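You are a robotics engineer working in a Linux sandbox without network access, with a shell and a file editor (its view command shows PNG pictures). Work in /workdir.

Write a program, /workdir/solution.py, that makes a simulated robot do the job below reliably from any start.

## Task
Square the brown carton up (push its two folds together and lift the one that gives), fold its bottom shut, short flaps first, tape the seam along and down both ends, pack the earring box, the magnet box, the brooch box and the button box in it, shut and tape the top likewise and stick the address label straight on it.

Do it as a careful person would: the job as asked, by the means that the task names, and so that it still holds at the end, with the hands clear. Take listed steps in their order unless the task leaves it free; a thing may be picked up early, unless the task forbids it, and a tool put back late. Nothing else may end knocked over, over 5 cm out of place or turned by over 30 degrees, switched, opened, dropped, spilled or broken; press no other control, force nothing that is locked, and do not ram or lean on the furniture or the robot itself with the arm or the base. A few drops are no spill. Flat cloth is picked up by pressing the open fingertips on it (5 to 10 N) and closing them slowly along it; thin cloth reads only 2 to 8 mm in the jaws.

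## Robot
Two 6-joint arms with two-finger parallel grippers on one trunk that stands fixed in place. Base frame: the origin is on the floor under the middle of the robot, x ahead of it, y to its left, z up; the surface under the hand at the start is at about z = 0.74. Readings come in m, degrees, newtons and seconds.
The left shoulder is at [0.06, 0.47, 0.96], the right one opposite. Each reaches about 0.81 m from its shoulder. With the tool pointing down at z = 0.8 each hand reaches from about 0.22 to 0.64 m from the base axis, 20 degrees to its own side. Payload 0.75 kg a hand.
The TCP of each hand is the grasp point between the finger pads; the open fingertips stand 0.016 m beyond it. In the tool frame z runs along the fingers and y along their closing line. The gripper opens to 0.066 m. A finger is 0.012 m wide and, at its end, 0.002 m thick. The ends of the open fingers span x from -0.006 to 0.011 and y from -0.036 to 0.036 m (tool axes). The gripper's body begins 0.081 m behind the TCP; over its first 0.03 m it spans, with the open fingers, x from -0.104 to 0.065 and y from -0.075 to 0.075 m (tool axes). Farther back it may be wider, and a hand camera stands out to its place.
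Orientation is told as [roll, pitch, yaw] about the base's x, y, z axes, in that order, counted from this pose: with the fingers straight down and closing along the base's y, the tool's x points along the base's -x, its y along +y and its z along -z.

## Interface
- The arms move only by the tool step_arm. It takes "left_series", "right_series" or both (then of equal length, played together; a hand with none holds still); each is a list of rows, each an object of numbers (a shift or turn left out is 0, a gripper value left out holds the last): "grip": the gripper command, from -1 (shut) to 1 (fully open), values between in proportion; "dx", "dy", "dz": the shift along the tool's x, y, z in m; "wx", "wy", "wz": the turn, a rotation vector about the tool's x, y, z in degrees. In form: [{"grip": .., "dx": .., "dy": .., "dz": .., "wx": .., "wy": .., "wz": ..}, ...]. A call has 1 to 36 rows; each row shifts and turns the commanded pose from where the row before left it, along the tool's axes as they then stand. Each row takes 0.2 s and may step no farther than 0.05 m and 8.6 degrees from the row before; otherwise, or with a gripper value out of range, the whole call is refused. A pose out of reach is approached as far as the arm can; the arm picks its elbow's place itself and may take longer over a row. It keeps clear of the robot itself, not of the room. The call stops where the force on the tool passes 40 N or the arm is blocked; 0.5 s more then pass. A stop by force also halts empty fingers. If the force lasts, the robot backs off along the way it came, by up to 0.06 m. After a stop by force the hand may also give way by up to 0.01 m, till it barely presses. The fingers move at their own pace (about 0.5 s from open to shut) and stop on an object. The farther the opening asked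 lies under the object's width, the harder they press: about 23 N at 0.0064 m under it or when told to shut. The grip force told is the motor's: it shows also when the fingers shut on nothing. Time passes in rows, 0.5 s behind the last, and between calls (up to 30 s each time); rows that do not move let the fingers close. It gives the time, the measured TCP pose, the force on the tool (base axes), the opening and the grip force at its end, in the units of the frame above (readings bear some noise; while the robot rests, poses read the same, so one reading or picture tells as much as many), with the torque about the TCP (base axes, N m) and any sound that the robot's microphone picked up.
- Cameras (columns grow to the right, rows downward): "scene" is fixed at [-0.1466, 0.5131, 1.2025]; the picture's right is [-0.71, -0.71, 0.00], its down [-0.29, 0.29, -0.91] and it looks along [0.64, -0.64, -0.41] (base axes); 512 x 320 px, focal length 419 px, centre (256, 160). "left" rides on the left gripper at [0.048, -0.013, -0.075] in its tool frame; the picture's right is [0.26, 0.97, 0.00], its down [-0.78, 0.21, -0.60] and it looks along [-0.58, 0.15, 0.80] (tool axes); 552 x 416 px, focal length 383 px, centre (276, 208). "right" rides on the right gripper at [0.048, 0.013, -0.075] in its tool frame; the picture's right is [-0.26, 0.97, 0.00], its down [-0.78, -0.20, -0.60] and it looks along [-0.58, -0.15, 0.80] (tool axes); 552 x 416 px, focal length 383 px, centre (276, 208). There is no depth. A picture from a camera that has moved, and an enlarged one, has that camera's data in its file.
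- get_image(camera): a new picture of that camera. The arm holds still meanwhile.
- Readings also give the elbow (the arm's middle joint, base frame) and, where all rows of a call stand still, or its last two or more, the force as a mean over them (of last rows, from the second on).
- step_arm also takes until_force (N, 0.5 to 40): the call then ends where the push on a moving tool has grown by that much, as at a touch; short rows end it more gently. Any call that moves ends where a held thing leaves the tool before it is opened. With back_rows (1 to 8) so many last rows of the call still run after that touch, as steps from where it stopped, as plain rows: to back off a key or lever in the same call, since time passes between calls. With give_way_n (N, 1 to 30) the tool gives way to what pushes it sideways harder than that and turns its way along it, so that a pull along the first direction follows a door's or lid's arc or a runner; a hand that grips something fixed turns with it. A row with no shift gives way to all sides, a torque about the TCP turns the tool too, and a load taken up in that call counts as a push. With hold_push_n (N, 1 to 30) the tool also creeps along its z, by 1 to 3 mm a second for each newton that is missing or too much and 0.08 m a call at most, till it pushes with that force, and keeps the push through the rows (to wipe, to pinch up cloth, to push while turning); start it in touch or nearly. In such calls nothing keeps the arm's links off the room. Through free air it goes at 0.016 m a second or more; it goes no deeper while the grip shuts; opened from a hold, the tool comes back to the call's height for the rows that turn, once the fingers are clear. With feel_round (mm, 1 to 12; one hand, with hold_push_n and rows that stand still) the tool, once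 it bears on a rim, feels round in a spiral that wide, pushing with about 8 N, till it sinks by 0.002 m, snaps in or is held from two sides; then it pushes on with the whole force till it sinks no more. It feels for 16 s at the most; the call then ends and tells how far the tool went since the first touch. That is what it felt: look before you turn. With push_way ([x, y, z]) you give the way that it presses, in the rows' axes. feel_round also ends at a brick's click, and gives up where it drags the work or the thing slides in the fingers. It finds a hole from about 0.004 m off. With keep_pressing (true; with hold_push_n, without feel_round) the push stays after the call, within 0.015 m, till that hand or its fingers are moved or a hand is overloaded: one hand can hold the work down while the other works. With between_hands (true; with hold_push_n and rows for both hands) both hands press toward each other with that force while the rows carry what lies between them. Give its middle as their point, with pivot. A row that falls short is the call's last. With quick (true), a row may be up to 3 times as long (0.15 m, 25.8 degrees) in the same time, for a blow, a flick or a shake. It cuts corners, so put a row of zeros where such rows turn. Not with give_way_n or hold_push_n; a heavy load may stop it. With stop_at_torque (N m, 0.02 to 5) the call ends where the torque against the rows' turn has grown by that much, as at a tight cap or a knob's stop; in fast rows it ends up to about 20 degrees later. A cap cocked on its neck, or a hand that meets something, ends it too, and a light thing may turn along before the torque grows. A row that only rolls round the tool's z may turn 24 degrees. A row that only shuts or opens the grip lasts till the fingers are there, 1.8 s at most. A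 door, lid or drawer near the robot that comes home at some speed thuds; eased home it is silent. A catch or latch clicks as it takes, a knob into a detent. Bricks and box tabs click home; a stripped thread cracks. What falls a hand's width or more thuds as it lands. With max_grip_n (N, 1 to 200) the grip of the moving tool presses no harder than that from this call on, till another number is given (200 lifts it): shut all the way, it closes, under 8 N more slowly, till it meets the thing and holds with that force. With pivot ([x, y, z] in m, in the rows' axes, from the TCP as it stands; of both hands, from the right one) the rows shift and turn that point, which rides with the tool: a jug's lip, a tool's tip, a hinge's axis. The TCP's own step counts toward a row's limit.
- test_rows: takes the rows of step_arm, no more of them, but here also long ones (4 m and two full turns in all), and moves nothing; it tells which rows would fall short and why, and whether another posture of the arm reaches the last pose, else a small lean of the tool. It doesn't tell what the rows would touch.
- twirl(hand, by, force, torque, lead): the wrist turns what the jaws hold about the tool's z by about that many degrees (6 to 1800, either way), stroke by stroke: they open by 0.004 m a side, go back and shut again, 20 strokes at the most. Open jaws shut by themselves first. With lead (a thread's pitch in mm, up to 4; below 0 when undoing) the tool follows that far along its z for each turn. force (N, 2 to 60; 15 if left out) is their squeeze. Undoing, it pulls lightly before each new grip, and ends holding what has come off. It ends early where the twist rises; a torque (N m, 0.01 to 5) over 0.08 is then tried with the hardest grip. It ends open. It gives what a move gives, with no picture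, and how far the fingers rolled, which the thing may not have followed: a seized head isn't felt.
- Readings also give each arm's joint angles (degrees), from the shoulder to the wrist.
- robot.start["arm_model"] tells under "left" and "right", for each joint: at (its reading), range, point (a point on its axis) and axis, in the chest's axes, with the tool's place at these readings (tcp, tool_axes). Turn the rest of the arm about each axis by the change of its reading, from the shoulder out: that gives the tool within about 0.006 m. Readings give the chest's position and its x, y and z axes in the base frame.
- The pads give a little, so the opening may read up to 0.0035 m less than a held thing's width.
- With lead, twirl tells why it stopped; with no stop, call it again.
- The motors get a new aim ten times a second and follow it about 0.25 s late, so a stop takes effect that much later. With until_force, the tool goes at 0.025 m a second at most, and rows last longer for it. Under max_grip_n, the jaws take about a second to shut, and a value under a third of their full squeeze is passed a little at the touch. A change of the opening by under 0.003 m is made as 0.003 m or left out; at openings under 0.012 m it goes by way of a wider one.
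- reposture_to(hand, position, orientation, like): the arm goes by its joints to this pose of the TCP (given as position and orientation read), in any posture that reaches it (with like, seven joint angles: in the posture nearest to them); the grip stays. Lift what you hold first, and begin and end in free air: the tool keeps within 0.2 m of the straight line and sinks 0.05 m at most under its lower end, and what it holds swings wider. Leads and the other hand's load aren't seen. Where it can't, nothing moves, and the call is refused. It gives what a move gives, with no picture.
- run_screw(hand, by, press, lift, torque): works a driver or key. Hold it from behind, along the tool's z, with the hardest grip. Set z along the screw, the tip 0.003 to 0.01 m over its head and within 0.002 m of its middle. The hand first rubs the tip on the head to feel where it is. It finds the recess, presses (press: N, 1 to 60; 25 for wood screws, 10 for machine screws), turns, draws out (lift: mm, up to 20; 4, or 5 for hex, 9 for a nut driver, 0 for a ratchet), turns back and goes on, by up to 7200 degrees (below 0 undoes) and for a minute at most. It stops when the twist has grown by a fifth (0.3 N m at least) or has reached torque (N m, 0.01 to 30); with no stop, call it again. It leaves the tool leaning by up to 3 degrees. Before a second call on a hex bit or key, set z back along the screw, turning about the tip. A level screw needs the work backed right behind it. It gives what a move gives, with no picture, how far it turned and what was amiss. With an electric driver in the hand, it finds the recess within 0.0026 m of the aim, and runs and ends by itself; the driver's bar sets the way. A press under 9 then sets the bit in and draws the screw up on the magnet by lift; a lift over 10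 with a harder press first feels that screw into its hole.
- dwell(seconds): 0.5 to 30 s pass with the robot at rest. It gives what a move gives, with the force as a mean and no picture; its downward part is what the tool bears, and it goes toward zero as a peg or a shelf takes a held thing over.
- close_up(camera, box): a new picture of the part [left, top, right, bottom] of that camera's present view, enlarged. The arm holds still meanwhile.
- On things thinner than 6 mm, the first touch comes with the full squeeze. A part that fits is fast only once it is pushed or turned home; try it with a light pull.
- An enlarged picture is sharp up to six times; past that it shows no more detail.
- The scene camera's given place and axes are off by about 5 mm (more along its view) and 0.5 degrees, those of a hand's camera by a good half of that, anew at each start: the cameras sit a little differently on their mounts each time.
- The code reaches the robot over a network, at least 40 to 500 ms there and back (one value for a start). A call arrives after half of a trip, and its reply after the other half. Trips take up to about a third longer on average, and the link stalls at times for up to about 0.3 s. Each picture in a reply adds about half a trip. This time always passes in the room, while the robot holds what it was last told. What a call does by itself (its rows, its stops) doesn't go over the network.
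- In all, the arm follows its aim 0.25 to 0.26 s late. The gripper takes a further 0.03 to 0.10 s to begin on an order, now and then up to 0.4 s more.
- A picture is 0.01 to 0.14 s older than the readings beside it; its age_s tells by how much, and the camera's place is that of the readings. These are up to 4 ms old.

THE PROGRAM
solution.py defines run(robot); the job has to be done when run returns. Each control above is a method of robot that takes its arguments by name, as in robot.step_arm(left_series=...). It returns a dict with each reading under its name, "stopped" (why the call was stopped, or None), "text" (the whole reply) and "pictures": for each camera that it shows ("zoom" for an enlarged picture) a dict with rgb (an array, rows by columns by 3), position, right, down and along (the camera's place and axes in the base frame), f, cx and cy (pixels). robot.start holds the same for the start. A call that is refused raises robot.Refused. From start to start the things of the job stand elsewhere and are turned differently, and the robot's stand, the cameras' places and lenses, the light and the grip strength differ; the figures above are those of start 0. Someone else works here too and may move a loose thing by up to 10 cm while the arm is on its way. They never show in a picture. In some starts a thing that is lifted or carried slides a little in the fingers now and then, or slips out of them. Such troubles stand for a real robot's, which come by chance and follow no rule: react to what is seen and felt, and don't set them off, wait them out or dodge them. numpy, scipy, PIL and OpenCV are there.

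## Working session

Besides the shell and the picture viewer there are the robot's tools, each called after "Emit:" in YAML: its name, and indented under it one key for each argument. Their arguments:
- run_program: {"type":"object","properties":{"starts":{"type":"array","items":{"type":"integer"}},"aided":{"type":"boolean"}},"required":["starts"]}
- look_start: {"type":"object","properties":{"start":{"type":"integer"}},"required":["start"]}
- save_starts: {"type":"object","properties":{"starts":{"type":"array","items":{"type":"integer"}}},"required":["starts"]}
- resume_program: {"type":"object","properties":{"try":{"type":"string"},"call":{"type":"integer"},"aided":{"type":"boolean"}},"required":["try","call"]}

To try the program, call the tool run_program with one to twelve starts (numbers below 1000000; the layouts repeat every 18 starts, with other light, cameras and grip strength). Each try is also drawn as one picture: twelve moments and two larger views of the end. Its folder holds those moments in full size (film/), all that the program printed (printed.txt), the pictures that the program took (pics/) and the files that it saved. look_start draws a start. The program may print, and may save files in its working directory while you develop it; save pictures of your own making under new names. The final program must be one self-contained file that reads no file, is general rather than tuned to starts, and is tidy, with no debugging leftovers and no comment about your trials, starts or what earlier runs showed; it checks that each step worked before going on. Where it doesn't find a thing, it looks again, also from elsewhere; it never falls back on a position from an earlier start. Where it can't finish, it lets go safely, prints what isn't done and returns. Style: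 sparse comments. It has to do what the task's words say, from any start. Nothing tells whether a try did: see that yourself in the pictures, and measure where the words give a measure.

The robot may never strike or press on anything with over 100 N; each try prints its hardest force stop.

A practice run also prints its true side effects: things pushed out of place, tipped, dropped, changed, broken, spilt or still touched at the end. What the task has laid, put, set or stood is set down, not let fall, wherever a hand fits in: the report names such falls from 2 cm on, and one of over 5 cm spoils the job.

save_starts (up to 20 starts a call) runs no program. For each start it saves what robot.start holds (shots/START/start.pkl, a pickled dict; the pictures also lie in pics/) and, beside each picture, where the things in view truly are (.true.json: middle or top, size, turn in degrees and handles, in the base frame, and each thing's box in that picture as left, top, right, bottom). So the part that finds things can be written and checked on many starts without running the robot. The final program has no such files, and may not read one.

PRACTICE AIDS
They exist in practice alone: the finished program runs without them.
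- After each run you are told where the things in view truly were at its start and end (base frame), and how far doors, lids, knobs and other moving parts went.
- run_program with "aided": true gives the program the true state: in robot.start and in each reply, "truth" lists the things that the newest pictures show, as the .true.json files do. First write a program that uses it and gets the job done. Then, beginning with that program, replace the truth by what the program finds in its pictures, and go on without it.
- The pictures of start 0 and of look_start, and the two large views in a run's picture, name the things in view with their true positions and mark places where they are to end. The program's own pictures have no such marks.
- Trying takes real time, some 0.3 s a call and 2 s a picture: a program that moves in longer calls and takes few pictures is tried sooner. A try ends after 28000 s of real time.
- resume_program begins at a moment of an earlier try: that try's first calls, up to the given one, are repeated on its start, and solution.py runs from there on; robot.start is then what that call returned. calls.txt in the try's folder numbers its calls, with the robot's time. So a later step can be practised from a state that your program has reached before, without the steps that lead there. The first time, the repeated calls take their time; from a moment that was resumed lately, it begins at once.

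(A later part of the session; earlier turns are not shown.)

```bash
cd /workdir; cat src/13_things.py; cat src/49_work.py
```

```text
# ---------------------------------------------------------------- the things

def flat(x, y, yaw, z=TABLE):
    return Pose((x, y, z), spin(2, yaw))


class Thing:
    """A rigid thing made of cuboids, each given as the arguments of a Block; one with a face is to be seen from that side only."""
    face = None

    def __init__(self, pose, parts):
        self.pose, self.parts, self.angles, self.outlines = pose, parts, np.zeros(0), {}

    def blocks(self):
        return [Block(self.pose, *part) for part in self.parts]

    def corner_points(self):
        return np.vstack([b.pose @ (CUBE * b.half) for b in self.blocks()])

    def outline(self):
        """Points all over the thing; twins of the same shape share them."""
        shape = self.angles.round().tobytes()
        if shape not in self.outlines:
            self.outlines[shape] = self.pose.inv @ np.vstack([b.points(0.035) for b in self.blocks()])
        return self.pose @ self.outlines[shape]

    def at(self, pose):
        twin = copy.copy(self)
        twin.pose, twin.angles = pose, self.angles.copy()
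        return twin

    def changed(self, step, frame=None):
        """The twin that is shifted, turned and bent by the step, about its middle or in the given frame."""
        frame = frame or Pose(self.middle.p)
        twin = self.at(self.pose.about(frame.p, frame.R @ step[3:6]) + frame.R @ step[:3])
        twin.angles += step[6:]
        return twin

    def faces(self, eye):
        return self.face is None or unit(eye - self.middle.p) @ self.face > 0.3

    def tumbles(self):
        """The thing tipped over onto its other sides."""
        return [self.at(self.pose.about(self.middle.p, self.pose.R @ rv)).on(TABLE) for rv in (90 * X, 90 * Y, -90 * X, 180 * X)]

    def on(self, height):
        return self.at(self.pose + Z * (height - self.corner_points()[:, 2].min()))

    @property
    def play(self):
        """How far each angle may be from what is expected."""
        return self.angles

    @property
    def middle(self):
        return self.pose

    @property
    def yaw(self):
        return heading(self.pose.R[:, 0])


class Carton(Thing):
    """The frame has x along the long walls and z toward the bottom; flap angles count inward from straight on."""
    LONG, WIDE, BOARD, FLAP = 0.21, 0.15, 0.0035, 0.076
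    HINGE = 0.048, 0.044
    END, SIDE, LID = LONG / 2 + BOARD, WIDE / 2 + BOARD, HINGE[0] + BOARD

    def __init__(self, pose, shear=2.0):
        super().__init__(pose, None)
        self.angles, self.taped = np.r_[shear, np.zeros(8)], frozenset()

    @property
    def play(self):
        ends = [0.1 if roll in self.taped or self.shear < 8 else 25 if roll == self.roll else 2.5 for roll in (0, -180)]
        return np.r_[12 if self.roll == 90 else 2.5, np.repeat(ends, 4)]

    @staticmethod
    def bent_by(angle):
        """Which blocks move with the angle of that index."""
        return [3 * ((angle - 1) % 4) + 1 + (angle > 4)] if angle else list(range(3, 12))

    @property
    def shear(self):
        return self.angles[0]

    @property
    def roll(self):
        return int(wrap(90 * round(heading(self.pose.R[2, [2, 1]]) / 90)))

    @property
    def upper_index(self):
        """Where the angles of the upper flaps are kept, long and short by turns."""
        return np.arange(4) + (1 if self.pose.R[2, 2] > 0 else 5)

    @property
    def upper(self):
        return self.angles[self.upper_index]

    def long_flap(self, side):
        """The angle of the upper long flap on that side of the lid's frame."""
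        return self.upper[1 + side * int(np.sign(self.pose.R[2, 2]))]

    @property
    def middle(self):
        return Pose(self.pose @ self.corners().mean(0), self.pose.R)

    @property
    def lid(self):
        """Frame on the upper face as it is when shut, x along the seam."""
        return Pose(self.middle.p + self.LID * Z, spin(2, self.yaw))

    def folded(self, first, angle):
        twin = self.at(self.pose)
        twin.angles[self.upper_index[first::2]] = angle
        return twin

    @property
    def ground(self):
        """Frame on the table under the wall that the carton lies on at first."""
        return flat(*self.pose.p[:2], self.yaw)

    def laid(self, ground):
        return self.at(ground @ self.ground.inv @ self.pose)

    def sheared(self, angle):
        twin = self.at(self.pose)
        twin.angles[0] = angle
        return twin

    def resting(self, x, y, yaw, roll):
        twin = self.at(Pose(0 * Z, spin(2, yaw) @ spin(0, roll)))
        return twin.at(twin.pose + (vec(x, y, 0) - twin.middle.p)).on(TABLE)

    def corners(self):
        """Hinge lines counter-clockwise; the first wall is the one that lay on the table."""
        a, b = vec(-self.LONG, -self.WIDE, 0) / 2, vec(self.LONG, -self.WIDE, 0) / 2
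        rise = self.WIDE * spin(2, self.shear)[:, 0]
        return np.array([a, b, b + rise, a + rise])

    def blocks(self):
        blocks, corners = [], self.corners()
        for k in range(4):
            a, b = corners[[k, (k + 1) % 4]]
            wall = self.pose @ Pose((a + b) / 2, spin(2, heading(b - a)))
            half, high = norm(b - a) / 2, self.HINGE[k % 2]
            blocks.append(Block(wall, (-half, -self.BOARD, -high), (half, 0, high), 'brown'))
            for end, angle in zip((1, -1), self.angles[1 + k::4]):
                blocks.append(Block(wall @ Pose(end * high * Z, spin(0, -end * angle)),
                                    (self.BOARD - half, -self.BOARD, 0), (half - self.BOARD, 0, end * self.FLAP), 'brown'))
        return blocks


BOXES = {'earring box': (0.052, 0.052, 0.026), 'magnet box': (0.075, 0.05, 0.03),
         'brooch box': (0.062, 0.05, 0.024), 'button box': (0.08, 0.045, 0.028)}
GUN = [((-0.153, -0.028, -0.015), (-0.023, -0.0085, 0.015), 'red'), ((0.085, -0.062, -0.029), (0.153, -0.015, 0.029)),
       ((-0.037, -0.037, -0.029), (0.08, 0.022, -0.026))
       ] + [((-0.0164, -0.0015, -0.025), (0.0896, 0.0195, 0.025), 'orange', yaw) for yaw in np.arange(0, 180, 22.5)]
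ROLLER, ROLLER_RADIUS = vec(0.14, -0.049, 0), 0.0125
GUN_GRIP = Pose((-0.0525, -0.019, -0.0065), spin(1, -53) @ spin(2, 180) @ DOWN)
FEEDER = [((-0.059, -0.05, 0), (0.059, 0.058, 0.074), 'slate'), ((-0.038, -0.0835, 0.075), (0.038, 0.0315, 0.076), 'paper')]


class Gun(Thing):
    """The frame has x from the handle to the head, and z up as the gun lies ready."""

    def __init__(self, pose):
        super().__init__(pose, GUN)

    def tumbles(self):
        """Flat, on its back, on either edge, and leaning on something."""
        rests = (0, 0), (180, 5), (-90, 21.5), (90, 6.5), (-55, 12), (-125, 15), (0, 22), (0, -22), (180, 25), (180, -22)
        return [self.at(Pose(self.pose.p, spin(1, -pitch) @ spin(0, roll))).on(TABLE) for roll, pitch in rests]


class Box(Thing):
    """The frame lies in the face it stands on, x along that face's longer side."""

    def __init__(self, name, pose, size=None):
        self.name, self.size = name, vec(*size or BOXES[name])
        super().__init__(pose, [(self.size * (-0.5, -0.5, 0), self.size * (0.5, 0.5, 1), name)])

    def tumbles(self):
        a, b, c = BOXES[self.name]
        return [Box(self.name, self.pose, size) for size in ((a, b, c), (a, c, b), (b, c, a))]


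class Label(Thing):
    """The frame lies in the middle of the edge that is pinched, x along the label, which droops by its one angle."""
    LONG, WIDE = 0.114, 0.076

    def __init__(self, pose, droop=0.0):
        super().__init__(pose, None)
        self.angles = vec(droop)

    def joints(self):
        frames = [self.pose]
        for share in (0.68, 0.26, 0.06, 0):
            frames.append(frames[-1] @ Pose(X * self.LONG / 4, spin(1, share * self.angles[0])))
        return frames

    def blocks(self):
        return [Block(frame, (0, -self.WIDE / 2, 0), (self.LONG / 4, self.WIDE / 2, 0.0003), 'white') for frame in self.joints()[:4]]

    def tumbles(self):
        return []

    @property
    def play(self):
        return vec(7 if self.angles[0] > 3 else 0.1)

    @property
    def middle(self):
        return self.joints()[2]

    @property
    def face(self):
        return self.middle.R[:, 2]


def leaflet(foot):
    return Thing(foot @ Pose(0 * Z, spin(1, 30)), [((0, -0.21, 0), (0.004, 0.21, 0.308))])


def fixtures(rig):
    origin = Pose(0 * Z)
    robot = [((-0.4, -0.7, 0), (0.186, 0.7, 0.84)), ((-0.6, -0.3, 0), (-0.05, 0.3, 1.8))]
    robot += [(arm.shoulder - (0.2, half, 0.2), arm.shoulder + (ahead, half, top))
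              for arm in rig.arms.values() for ahead, half, top in ((0.06, 0.07, 0.04), (0.115, 0.115, -0.045))]
    beyond = [((0.8, -1, 0), (1.0, 1, 1.6)), ((0.24, 0.38, 0), (1.0, 1, 0.815)), ((0.58, 0.48, 0), (1.0, 1, 1.05))]
    return {'table': Thing(origin, [((0.19, -1, 0), (1.0, 1, TABLE))]), 'robot': Thing(origin, robot),
            'beyond': Thing(origin, beyond)}

    # ------------------------------------------------------------ the whole

    PACKING = [(abs(y - 0.04) * 4 + (0.385 - x) * 4 + abs(yaw + 84) / 150, x, y, yaw)
               for x, y, yaw in product((0.385, 0.37), (0.04, 0.03), (-84, -77))]

    def open_carton(self):
        """The carton as it will stand to be packed."""
        place = self.PACKING[0][1:]
        if self.carton.roll == -180:
            return self.carton
        return self.carton.sheared(90).resting(*place, 0).folded(0, -35).folded(1, 0).resting(*place, 0)

    def clear_boxes(self):
        moves = dict.fromkeys(BOXES, 0)
        for attempt in range(10):
            waiting = [box for box in map(self.things.get, BOXES) if box.pose.p[1] < 0.195
                       or moves[box.name] < 2 and not self.can_take(box, 'left', True, 0.3 - 0.2 * moves[box.name])]
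            if not waiting:
                return
            name = max(waiting, key=lambda box: box.pose.p[1] + bool(self.can_take(box, 'left')) - 0.4 * moves[box.name]).name
            moves[name] += 1
            self.park(name)
        raise Trouble('the boxes stay in the way')

    def erect(self):
        if min(self.things[name].pose.p[1] for name in BOXES) < 0.19:
            self.clear_boxes()
        if self.carton.roll == 90:
            self.square()
        self.bring(0, self.bench())

    def fill(self):
        for name in BOXES:
            for attempt in range(3):
                if name in self.things:
                    spread = self.carton.upper[::2].max() < -28
                    self.bring(-180, self.PACKING, near=0.025 if spread else 0.01)
                    if not spread:
                        self.long_flaps(-75)
                    self.pack(name)
            if name in self.things:
                raise Trouble(f'the {name} does not get into the carton')

    def steps(self):
        return [('find the things', self.explore), ('make room', self.clear_boxes), ('square the carton up', self.erect),
                ('fold the bottom shut', lambda: self.shut(self.bench())), ('tape the bottom', self.seal),
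                ('turn the carton over', lambda: self.bring(-180, self.bench())), ('pack the boxes', self.fill),
                ('fold the top shut', lambda: self.shut(self.PACKING)), ('tape the top', self.seal), ('stick the label on', self.stick_label)]

    def back_off(self, hand):
        """Takes the hand off whatever it touches; tape that is being laid is drawn out till it tears."""
        arm, room = self.arms[hand], Room(self, hand)
        if self.unrolling and self.holder('gun') is arm:
            u, _, z = self.carton.lid.inv @ self.known('gun').pose @ ROLLER
            out = arm.now + self.carton.lid.R[:, 0] * np.sign(u) * 0.025 * (z < 0.005)
            self.move(right=[out, out + 0.15 * Z], step=0.008, rest=1)
        elif room.clearance(arm.q)[0] < 0.02:
            ways = [Z] if arm.load or self.steadied else [unit(up * Z - arm.now.R[:, 2]) for up in (0.4, 0.1, 9)]
            goals = [arm.inverse(arm.now + length * way, arm.q) for length in (0.04, 0.02, 0) for way in ways]
            self.swing(**{hand: max(goals, key=lambda q: (arm.margin(q) > -2, min(room.clearance(q)[0], 0.01)))}, pace=2, rest=1)

    def find_load(self, hand):
        """Checks that the hand still has what it held, and else looks where that has fallen."""
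        name, thing = self.arms[hand].load[0], self.known(self.arms[hand].load[0])
        if name == 'label':
            if not self.succeeds(self.observe, name):
                self.let_go(hand, 0.022)
                del self.things[name]
        elif not self.holds(hand):
            self.let_go(hand, 0.055)
            self.things[name] = thing.at(flat(*thing.pose.p[:2], thing.yaw)).on(TABLE)
            self.find_box(name) if name in BOXES else self.find_gun()

    def succeeds(self, action, *arguments, **more):
        try:
            action(*arguments, **more)
            return True
        except Exception as trouble:
            print(f'{action.__name__}: {trouble}')
            return False

    def recover(self):
        """Frees the hands, finds anew what they may have moved and puts down what they hold."""
        for hand in HANDS[::-1]:
            self.succeeds(self.back_off, hand)
        self.steadied = self.unrolling = False
        for hand, arm in self.arms.items():
            self.succeeds(self.find_load if arm.load else self.withdraw, hand)
        if 'carton' in self.things:
            self.succeeds(self.observe, 'carton', angles=[k for k in self.carton.upper_index if self.carton.play[k] > 10])
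        for hand, arm in self.arms.items():
            if arm.load and arm.load[0] in BOXES:
                self.succeeds(self.put_by, hand)
        if self.holder('gun'):
            self.succeeds(self.return_gun)

    def work(self):
        """Gives the names of the steps that are not done."""
        steps = self.steps()
        while steps and self.failures < 5:
            if self.succeeds(steps[0][1]):
                steps, self.failures = steps[1:], 0
            else:
                self.failures += 1
                self.recover()
        if self.holder('label'):
            self.succeeds(self.return_label)
        for hand in HANDS:
            self.succeeds(self.withdraw, hand)
        return [name for name, _ in steps]


def run(robot):
    undone = Job(robot).work()
    print('Not done: ' + ', '.join(undone) if undone else 'The carton is packed, taped and labelled.')
```

```bash
cd /workdir; cat dev/v1.py; cat dev/h.py | head -80; ls runs/089_start56/v | awk -F_ '$1>=120 && $1<=215' | tr '\n' ' '; cat src/25_fit.py
```

```text
import sys; sys.path.insert(0,'/workdir/dev')
from t import *
def load(run,n):
    v=pickle.load(open(glob.glob(f'/workdir/runs/{run}/v/{n:03d}_*.pkl')[0],'rb')); v.free=v.free.astype(np.float32); return v
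if __name__=='__main__':
    ims=[];lab=[]
    for a in sys.argv[3:]:
        s,ns=a.split(':')
        for n in ns.split(','): v=load(f'{sys.argv[1]}_start{s}',int(n)); ims.append(cv2.convertScaleAbs(v.rgb,alpha=1.2)); lab.append(f'{s}:{n} {v.name}')
    sheet(ims,int(sys.argv[2].split('x')[0]),float(sys.argv[2].split('x')[1]),labels=lab)
import os; os.environ['OMP_NUM_THREADS'] = os.environ['OPENBLAS_NUM_THREADS'] = '1'
import re, sys, os, pickle, json, time, builtins, subprocess
sys.dont_write_bytecode = True
import glob, types
m = types.ModuleType('m'); sys.modules['m'] = m
_src = ''.join(open(f).read() for f in sorted(glob.glob('/workdir/src/*.py')))
import linecache; linecache.cache['m.py'] = (len(_src), None, _src.splitlines(True), 'm.py')
exec(compile(_src, 'm.py', 'exec'), m.__dict__)
from m import *
cv2.setNumThreads(1); np.set_printoptions(precision=4, suppress=True, linewidth=200)
INRUN = '/runs/' in os.getcwd()
_log = open('log.txt', 'w') if INRUN else None
def print(*a, **k): builtins.print(*a, **k, file=_log, flush=True)
m.print = print
_call = Rig.call
def call(s, name, **k):
    r = _call(s, name, **k); s.n = getattr(s, 'n', 0) + 1; note(s, r)
    if INRUN and name == 'step_arm' and not r.get('stopped'):
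        with open('lag.txt', 'a') as f:
            for h, a in s.arms.items():
                if h + '_series' in k: f.write(' '.join(map(str, np.round(np.r_[s.n, a.side, a.inverse(a.command, a.read_q), a.read_q, a.force, r[h + '_torque'], a.drift, a.weight], 3))) + '\n')
    if r.get('stopped'): print('   STOP', s.n, r['stopped'][:150])
    extra = [l for l in r['text'].split('\n') if not l.startswith(('clock', 'left_', 'right_', 'left joints', 'right joints', 'chest', 'stops so far', 'taken', 'stopped')) and 'times; it has' not in l]
    if extra: print('   TEXT', s.n, extra)
    return r
Rig.call = call
_look = Rig.look
def look(s, name, box=None):
    v = _look(s, name, box); v.truth = {k: t for k, t in s.truth.items() if t['n'] == s.n}; v.n = s.n
    if INRUN:
        os.makedirs('v', exist_ok=True); w = copy.copy(v); w.free = w.free.astype(np.float16); pickle.dump(w, open(f'v/{s.n:03d}_{name}.pkl', 'wb'))
    return v
Rig.look = look
def note(s, r):
    if not hasattr(s, 'truth'): s.truth = {}
    for t in r.get('truth') or []: s.truth[t['name'].replace('brown carton ', '')] = dict(t, n=getattr(s, 'n', 0))
def show(s, *hs):
    for h in hs or HANDS:
        a = s.arms[h]; T = a.now
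        print(f"#{s.n} {h[0]} {np.round(T.p, 3)} err {np.round((T.p - a.goal.p) * 1000, 1)} {np.round(rotvec(T.R @ a.goal.R.T), 1)} F {np.round(a.force)} gap {a.gap} q {np.round(a.read_q).astype(int)}")
def state(s, tag=''):
    T = s.truth; c = T.get('brown carton')
    out = f"   {tag}#{s.n} carton {c['centre']} yaw {c['yaw']} tilt {c['tilt']}{'' if c['n'] == s.n else ' OLD'} " if c else f'   {tag}'
    for n, t in sorted(T.items(), key=lambda kv: kv[0].split()[1:] + kv[0].split()[:1]):
        if 'now' in t and t['n'] == s.n: out += ''.join(w[0] for w in n.split()[:2]) + f"={t['now']:.0f} "
    print(out)
def zoom_at(s, p, half):
    c = s.scene; u, v = c.project(p); r = c.f * half / ((p - c.pose.p) @ c.pose.R[:, 2])
    return s.look('scene', [max(0, u - 1.6 * r), max(0, v - r), min(512, u + 1.6 * r), min(320, v + r)])
class Stub: pass
Top = getattr(m, 'Job', None) or getattr(m, 'Seer', None) or Mover
def mark(s, name, **extra):
    rb = s.robot; s.robot = Stub(); s.robot.start = getattr(s, 'start0', None)
    s.extra = dict(getattr(s, 'extra', {}), **extra)
    pickle.dump(s, open(f'/workdir/ck/{name}.pkl', 'wb')); s.robot = rb
    print('MARK', name, 'call', s.n, os.path.basename(os.getcwd()))
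def begin(robot, name=None):
    if name:
        s = pickle.load(open(name if '/' in name else f'/workdir/ck/{name}.pkl', 'rb')); s.robot = robot; s.__class__ = Top
        if robot is None: s.robot = Stub()
        s.robot.start = s.start0
        if robot is None: s.robot.Refused = KeyError
        s.__dict__ = dict(steadied=False, unrolling=False, failures=0, stacks={1: 0.0, -1: 0.0}) | s.__dict__
        for a in s.arms.values(): a.__dict__ = dict(Arm(a.name, s.start0['arm_model'][a.name]).__dict__, **a.__dict__)
        for a in s.arms.values():
            a.camera = Camera(s.start0['pictures'][a.name]); a.lens = Pose(s.start0[a.name + '_position'], rpy(*s.start0[a.name + '_orientation'])).inv @ a.camera.pose
        for t in getattr(s, 'things', {}).values():
            if isinstance(t, Carton) and not hasattr(t, 'taped'): t.taped = frozenset()
        s.things = {**getattr(s, 'things', {}), **fixtures(s)}
        for t in s.things.values(): t.outlines = {}
        for k in BOXES:
            if k in s.things and not isinstance(s.things[k], Box): s.things[k] = Box(k, s.things[k].pose)
        if 'gun' in s.things: s.things['gun'].parts = GUN; s.things['gun'].__class__ = Gun
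        for a in s.arms.values():
            if a.load and a.load[0] == 'gun': a.load[1].parts = GUN; a.load[1].outlines = {}; a.load[1].__class__ = Gun
    else:
        s = Top(robot); s.n = 0; s.start0 = robot.start; s.extra = {}; note(s, robot.start)
    return s
def fresh():
    st = pickle.load(open('/workdir/shots/0/start.pkl', 'rb')); rb = Stub(); rb.start = st
120_right.pkl 121_scene.pkl 122_scene.pkl 126_left.pkl 127_right.pkl 128_scene.pkl 145_left.pkl 146_right.pkl 147_scene.pkl 148_scene.pkl 149_left.pkl 150_scene.pkl 152_right.pkl 153_scene.pkl 155_left.pkl 156_right.pkl 157_scene.pkl 164_left.pkl 165_right.pkl 166_scene.pkl 167_scene.pkl 170_left.pkl 171_right.pkl 172_scene.pkl 188_left.pkl 189_right.pkl 190_scene.pkl 191_scene.pkl 193_left.pkl 194_right.pkl 195_scene.pkl 201_left.pkl 202_right.pkl 203_scene.pkl 205_right.pkl 206_scene.pkl 208_right.pkl 209_scene.pkl 210_scene.pkl 212_left.pkl 213_right.pkl 214_scene.pkl 

# ---------------------------------------------------------------- fitting models to pictures

# Logarithms of red and blue over green, and the range of brightness, all against the table's.
TINTS = [('table', 0, 0, -1.3, 0.7), ('grey', -0.02, 0.1, -0.7, 9), ('black', -0.02, 0.06, -9, -1.0),
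         ('slate', -0.11, 0.17, -9, -0.5), ('paper', 0.03, 0.17, 0.1, 9), ('brown', 0.13, -0.16, -9, 9),
         ('brown', 0.2, -0.27, -9, 9), ('orange', 0.33, -0.55, -9, 9), ('red', 0.9, 0.03, -9, 9),
         ('earring box', 0.28, 0.22, -9, 9), ('earring box', 0.38, 0.13, -9, 9), ('magnet box', -0.7, 0.1, -9, 9),
         ('magnet box', -1.1, 0.14, -9, 9), ('brooch box', 0.11, -0.75, -9, 9), ('brooch box', 0.14, -1.05, -9, 9),
         ('button box', 0.23, 0.63, -9, 9)]


def chroma(view):
    r, g, b = np.moveaxis(np.log(cv2.GaussianBlur(view.rgb.astype(np.float32), (0, 0), 0.8) + 4), 2, 0)
    return np.dstack([r - g, b - g, g])


def table_colour(views):
    """The commonest colour on the table, unless that is the carton's."""
    spots = np.array(list(product(np.arange(0.31, 0.57, 0.008), np.arange(-0.6, 0.35, 0.008), [TABLE])))
    seen = np.vstack([v.sample(chroma(v), v.project(spots[v.shows(spots)])) for v in views if v.shows(spots).any()])
    seen = seen[seen[:, 2] > np.percentile(seen[:, 2], 90) - 0.8]
    counts = np.sqrt(ndimage.gaussian_filter(np.histogram2d(seen[:, 0], seen[:, 1], 120, [(-0.6, 0.6)] * 2)[0], 1.5))
    peak = np.unravel_index((counts + 0.7 * np.roll(counts, (-13, 16), (0, 1))).argmax(), counts.shape)
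    return np.median(seen[np.linalg.norm(seen[:, :2] - (vec(*peak) * 0.01 - 0.595), axis=1) < 0.05], 0)


def classify(view, table):
    """Gives the view a map for each tint, of how surely each pixel has it."""
    a, b, light = np.moveaxis(chroma(view) - table.astype(np.float32), 2, 0)
    plain = light[(np.hypot(a, b) < 0.035) & (light > -0.8)]
    blur = 0.04 + 2 * np.exp(-light - np.float32(table[2]))
    light = light - (np.median(plain) if len(plain) > 2000 else 0)
    likely = [np.exp(-(np.hypot(a - ta, b - tb) + 0.25 * np.abs(light - np.clip(light, low, high))) / blur * 3)
              for _, ta, tb, low, high in TINTS]
    total, maps = sum(likely) + np.exp(-0.9 / blur), {}
    for (name, *_), share in zip(TINTS, likely):
        maps[name] = maps.get(name, 0) + share / total
    maps.update(brown=maps['brown'] + maps['orange'], orange=0.6 * maps['brown'] + maps['orange'] + maps['red'],
                white=maps['paper'] + maps['grey'])
    view.tints = {name: cv2.convertScaleAbs(share, alpha=255) for name, share in maps.items()}
    return view


def likely_places(thing, views, centre, radius, yaws, count):
    """Twins of the thing, shifted and turned on the level, that lie best within its colours in all views."""
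    blocks, cell = [b for b in thing.blocks() if b.tint], 0.008
    spacing = max(0.015, np.ptp(thing.corner_points(), axis=0).max() / 8)
    reach = np.linalg.norm(thing.corner_points() - thing.middle.p, axis=1).max() + cell
    ticks = [np.arange(c - r - reach, c + r + reach, cell) for c, r in zip(centre, np.broadcast_to(radius, 2))]
    first = int(reach / cell)
    score = np.zeros((len(yaws), len(ticks[0]) - 2 * first, len(ticks[1]) - 2 * first))
    for tint in {b.tint for b in blocks}:
        points = np.vstack([b.pose.p + 0.8 * (b.points(spacing) - b.pose.p) for b in blocks if b.tint == tint])
        layers, layer = np.unique(np.round(points[:, 2] / 0.012), return_inverse=True)
        grid = np.stack(np.meshgrid(*ticks, layers * 0.012, indexing='ij'), -1)
        votes = sum(v.shows(grid) * (v.tint(tint, at) - v.tint('table', at) - 0.5 * v.tint('grey', at))
                    for v in views for at in [v.project(grid)])
        votes = np.tanh(votes / max(len(views) / 3, 1.5)) / len(points) * (0.3 if tint == 'orange' else 1)
        for total, yaw in zip(score, yaws):
            offsets = np.round((points - thing.middle.p) @ spin(2, yaw).T / cell).astype(int) + first
            for (i, j, _), k in zip(offsets, layer):
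                total += votes[i:i + total.shape[0], j:j + total.shape[1], k]
    peaks = np.argwhere(score == ndimage.maximum_filter(score, (3, 5, 5), mode='nearest'))
    return [thing.changed(np.r_[vec(ticks[0][i + first], ticks[1][j + first]) - thing.middle.p[:2], 0, 0, 0, yaws[k], 0 * thing.angles])
            for k, i, j in peaks[np.argsort(-score[tuple(peaks.T)])[:count]]]


class Fit:
    """Draws the outline of a thing onto the edges in the views; spread is how far each freedom may be off."""
    LINE = np.arange(-18, 19)

    def __init__(self, thing, views, others, spread, frame=None, reach=0.024):
        self.thing, self.views, self.others, self.spread, self.frame = thing, views, others, np.asarray(spread, float), frame
        self.moved = np.zeros(len(self.spread))
        blocks, rim = thing.blocks(), []
        spacing = np.clip(np.ptp(thing.corner_points(), axis=0).max() / 22, 0.007, 0.013)
        for (k, block), a, s, t in product(enumerate(blocks), range(3), (-1, 1), (-1, 1)):
            along, u, v = np.roll(np.eye(3), -a, 0) * [[1], [s], [t]]
            n = round(2 * block.half[a] / spacing) * bool(block.tint)
            rim += [(k, (along * ((2 * i + 1) / n - 1) + u + v) * block.half, along, u, v) for i in range(n)]
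        self.part, self.rim = np.array([r[0] for r in rim]), np.array([r[1:] for r in rim])
        self.tints = np.array([b.tint or '' for b in blocks])
        self.doubt, self.hits, self.seen_part = self.spread, np.zeros(0), np.zeros(0)
        for share in (1, 0.65, 0.4, 0.25, 0, 0) if views else ():
            self.improve(max(share * reach, 0.004))
        self.agreement, self.score = self.hits.sum() / (len(self.hits) + 4), (self.hits - 0.4).sum()
        size = np.ptp(thing.corner_points(), axis=0).max()
        self.blur = max(*self.doubt[:3], *np.radians(self.doubt[3:6]) * size / 2) if self.agreement > 0.55 else np.inf
        self.sure = self.blur < 0.0026

    def missed(self, angle):
        """Whether the parts of a carton that this angle bends are in view but not where they should be."""
        hits = self.hits[np.isin(self.seen_part, Carton.bent_by(angle))]
        return len(hits) > 3 and hits.mean() < 0.55

    def evidence(self, angle):
        """Counts for these parts their edges, and their colour where they stand out from the rest."""
        own, blocks = Carton.bent_by(angle), self.thing.blocks()
        points = np.vstack([blocks[k].pose.p + 0.85 * (blocks[k].points(0.02) - blocks[k].pose.p) for k in own])
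        rest, total = Solid([b for k, b in enumerate(blocks) if k not in own]), (self.hits[np.isin(self.seen_part, own)] - 0.4).sum()
        for view in self.views:
            eye = view.pose.p
            alone = points[view.shows(points) & np.isinf(rest.depth(eye, points - eye)) & (self.others.depth(eye, points - eye) > 1)]
            total += 20 * (view.tint('brown', view.project(alone)) - 0.7).sum() / len(points)
        return total

    def placed(self, thing):
        solid = Solid(thing.blocks())
        rim = self.rim @ np.swapaxes(solid.R[self.part], 1, 2)
        rim[:, 0] += solid.p[self.part]
        return np.moveaxis(rim, 1, 0)

    def edges(self, view, reach, points, along, u, v):
        """For the outline's points in view: index, outward way, offset of the picture's edge, its strength and the pixel size."""
        rays, blocks, eye = points - view.pose.p, self.thing.blocks(), view.pose.p
        index = np.flatnonzero(((u * rays).sum(1) * (v * rays).sum(1) < 0) & view.shows(points))
        out = np.cross(rays[index], along[index])
        out *= np.sign((out * (u + v)[index]).sum(1, keepdims=True)) / np.linalg.norm(out, axis=1, keepdims=True)
        far, tints = np.linalg.norm(rays[index], axis=1), self.tints[self.part[index]]
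        front = np.minimum(Solid(blocks).depth(eye, rays[index] + 0.0003 * out), self.others.depth(eye, rays[index] - 0.002 * out))
        behind = np.full(len(index), np.inf)
        for tint in set(tints):
            alike = Solid([b for b in blocks if b.tint == tint])
            behind[tints == tint] = np.minimum(*(alike.depth(eye, (rays[index] + past * out)[tints == tint]) for past in (0.0006, 0.0045)))
        keep = ((front - 1) * far > -0.004) & ((behind - 1) * far > 0.02)
        index, out, tints, outer = index[keep], out[keep], tints[keep], np.isinf(behind[keep])
        pixel = view.depth(points[index]) / view.f
        step = np.maximum(reach / 14, 0.6 * pixel)
        line = points[index, None] + (step[:, None] * self.LINE)[..., None] * out[:, None]
        pixels = view.project(line)
        own = np.zeros(pixels.shape[:2])
        for tint in set(tints):
            own[tints == tint] = view.tint(tint, pixels[tints == tint])
        inside, outside = (sum(own[:, 4 + k:own.shape[1] - 4 + k] for k in ks) / 3 for ks in ((-4, -3, -2), (2, 3, 4)))
        colour = view.sample(view.rgb, pixels).astype(float)
        slope = np.linalg.norm(colour[:, 5:-3] - colour[:, 3:-5], axis=2)
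        contrast = slope / (slope + 0.3 * colour[:, 4:-4].mean(2) + 8)
        seen = ndimage.minimum_filter1d(view.shows(line), 9, axis=1)[:, 4:-4]
        strength = seen * np.where(outer[:, None], np.maximum(inside - outside, 0) * (0.5 + contrast), inside * contrast)
        best = (strength * (1 - (self.LINE[4:-4] / 20) ** 2)).argmax(1)
        near = (np.abs(np.arange(slope.shape[1]) - best[:, None]) <= 2) * slope ** 4 + 1e-9
        offset = near @ self.LINE[4:-4] / near.sum(1) * step
        keep = seen[:, 14]
        return index[keep], out[keep], offset[keep], np.clip(strength.max(1) * 2.5 - 0.5, 0, 1)[keep], pixel[keep]

    def improve(self, reach):
        thing, free, frame = self.thing, len(self.spread), self.frame or Pose(self.thing.middle.p)
        rim = self.placed(thing)
        bends = [self.placed(thing.changed(row))[0] - rim[0] if spread > 0.5 else 0 * rim[0]
                 for row, spread in zip(np.eye(free)[6:], self.spread[6:])]
        rows, offsets, strengths, noises, parts = [], [], [], [], []
        for k, view in enumerate(self.views):
            index, out, offset, strength, pixel = self.edges(view, reach, *rim)
            shifts = np.zeros((len(index), len(self.views), 3))
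            shifts[:, k] = out
            rows.append(np.column_stack([out @ frame.R, np.radians(np.cross(rim[0][index] - frame.p, out)) @ frame.R,
                                         *[(bend[index] * out).sum(1) for bend in bends], shifts.reshape(len(index), 3 * len(self.views))]))
            offsets.append(offset), strengths.append(strength), noises.append(np.hypot(0.0008, 0.7 * pixel)), parts.append(self.part[index])
        J, offset, strength, noise, self.seen_part = map(np.concatenate, (rows, offsets, strengths, noises, parts))
        # Each view may be off as a whole, the more the farther away it is.
        spread = np.r_[self.spread, np.repeat([0.0006 + 0.002 * min(norm(v.pose.p - thing.middle.p), 0.5) for v in self.views], 3)]
        step, miss = 0, offset
        for scale in (0.6, 0.4, 0.25, 0.15, 0.15):
            weight = strength / (1 + (miss / np.maximum(scale * reach, noise)) ** 2) ** 2 / (2 * noise) ** 2
            covariance = np.linalg.inv(J.T * weight @ J + np.diag(spread ** -2))
            step = covariance @ (J.T @ (weight * offset) - np.pad(self.moved, (0, len(spread) - free)) / spread ** 2)
            miss = offset - J @ step
        self.thing, self.moved = thing.changed(step[:free], frame), self.moved + step[:free]
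        self.doubt = np.sqrt(np.diag(covariance))[:free]
        self.hits = (np.abs(miss) < 2 * noise) * np.minimum(2 * strength, 1)
```

```bash
cd /workdir; python3 dev/v1.py 089 3x0.9 56:126,127,128,145,146,147,188,189,190,201,202,205 && echo ok
```

```text
ok
```

View /workdir/tmp/m.png

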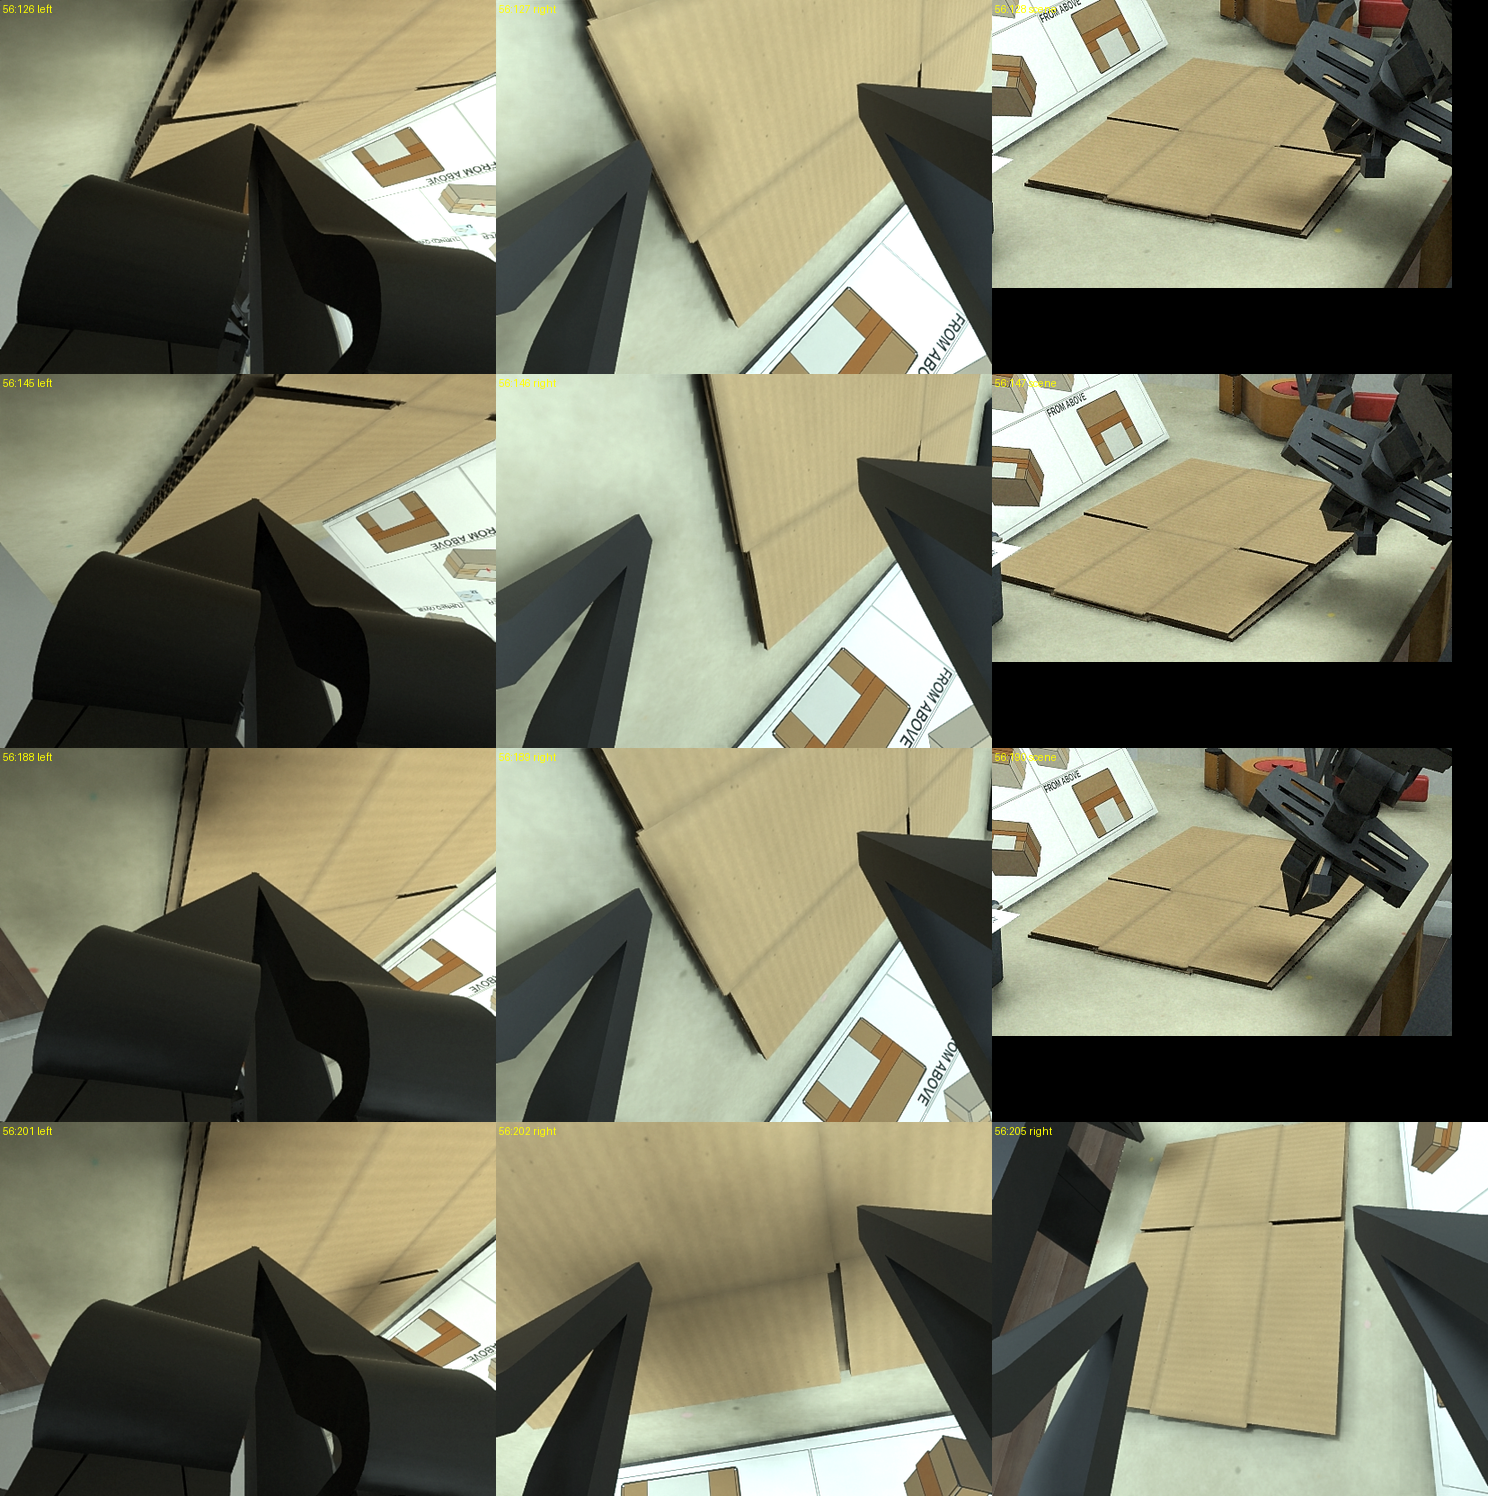

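```bash
cd /workdir; for r in 08{0,1,2,3,4,5,6,7,9} 07{0,1,2,3,4,5,6,7,8,9}; do for d in runs/${r}_start*; do [ -f $d/log.txt ] && n=$(grep -c 'lift a fold:' $d/log.txt) && [ $n -gt 0 ] && echo -n "${d#runs/}:$n/$(grep -c 'push the folds together:' $d/log.txt) "; done; done; echo; sed -n 122,146p runs/089_start56/calls.txt | cut -c1-220; cat dev/sq
```

```text
081_start18:3/0 081_start21:1/1 081_start22:1/0 081_start24:4/1 081_start25:4/0 081_start26:3/1 081_start27:3/0 081_start28:4/1 081_start29:3/1 081_start31:4/1 081_start35:6/1 083_start26:1/0 084_start26:1/0 085_start26:1/0 086_start19:1/1 086_start20:1/1 086_start23:1/1 086_start30:1/1 086_start32:1/1 086_start33:1/1 086_start34:1/1 086_start36:1/1 086_start40:1/1 086_start43:1/4 086_start45:1/1 089_start56:2/0 089_start57:1/1 089_start58:1/1 089_start59:1/1 089_start60:1/1 089_start61:1/1 089_start62:1/1 089_start63:1/1 089_start64:1/1 089_start65:2/1 089_start66:1/1 
122 275.8 s get_image
123 279.9 s step_arm
124 287.6 s step_arm
125 292.1 s step_arm
126 292.6 s get_image
127 293.4 s get_image
128 294.2 s close_up
129 296.0 s step_arm
130 298.5 s step_arm
131 300.1 s step_arm
132 302.3 s step_arm
133 303.7 s step_arm
134 305.0 s step_arm
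135 306.4 s step_arm
136 307.6 s step_arm
137 308.8 s step_arm
138 310.0 s step_arm
139 311.8 s step_arm
140 313.8 s step_arm
141 315.2 s step_arm
142 317.0 s step_arm
143 324.4 s step_arm
144 326.2 s step_arm
145 326.7 s get_image
146 327.5 s get_image
#!/bin/bash
# sq RUN starts... : compact log of the squaring step
r=$1; shift
for s in "$@"; do echo -n "#$s: "; awk '/^== stand/{f=1} /^== shut/{f=0} f' runs/${r}_start$s/log.txt | grep -E "^#|obs .* carton|TROUBLE|STOP|MOVED" | sed -E 's/^#[0-9]+ slide the carton.*l:.*/T/; s/^#[0-9]+ slide the carton.*/S/; s/^#([0-9]+) lift a fold: \[([^]]*)\].*/LIFT@\1(\2)/; s/^#([0-9]+) push the folds.*/PUSH@\1/; s/^#([0-9]+) move the carton.*/CARRY@\1/; s/.*obs .* carton \[(-?[0-9]+),(-?[0-9]+),[0-9]+\] yaw (-?[0-9]+) roll -?[0-9]+ \[(-?[0-9]+).*/\1,\2,\3,s\4;/; s/^TROUBLE.*/!!/; s/.*STOP.*/STOP/' | tr '\n' ' ' | sed 's/, /,/g' | cut -c1-${W:-1100}; echo; done
```

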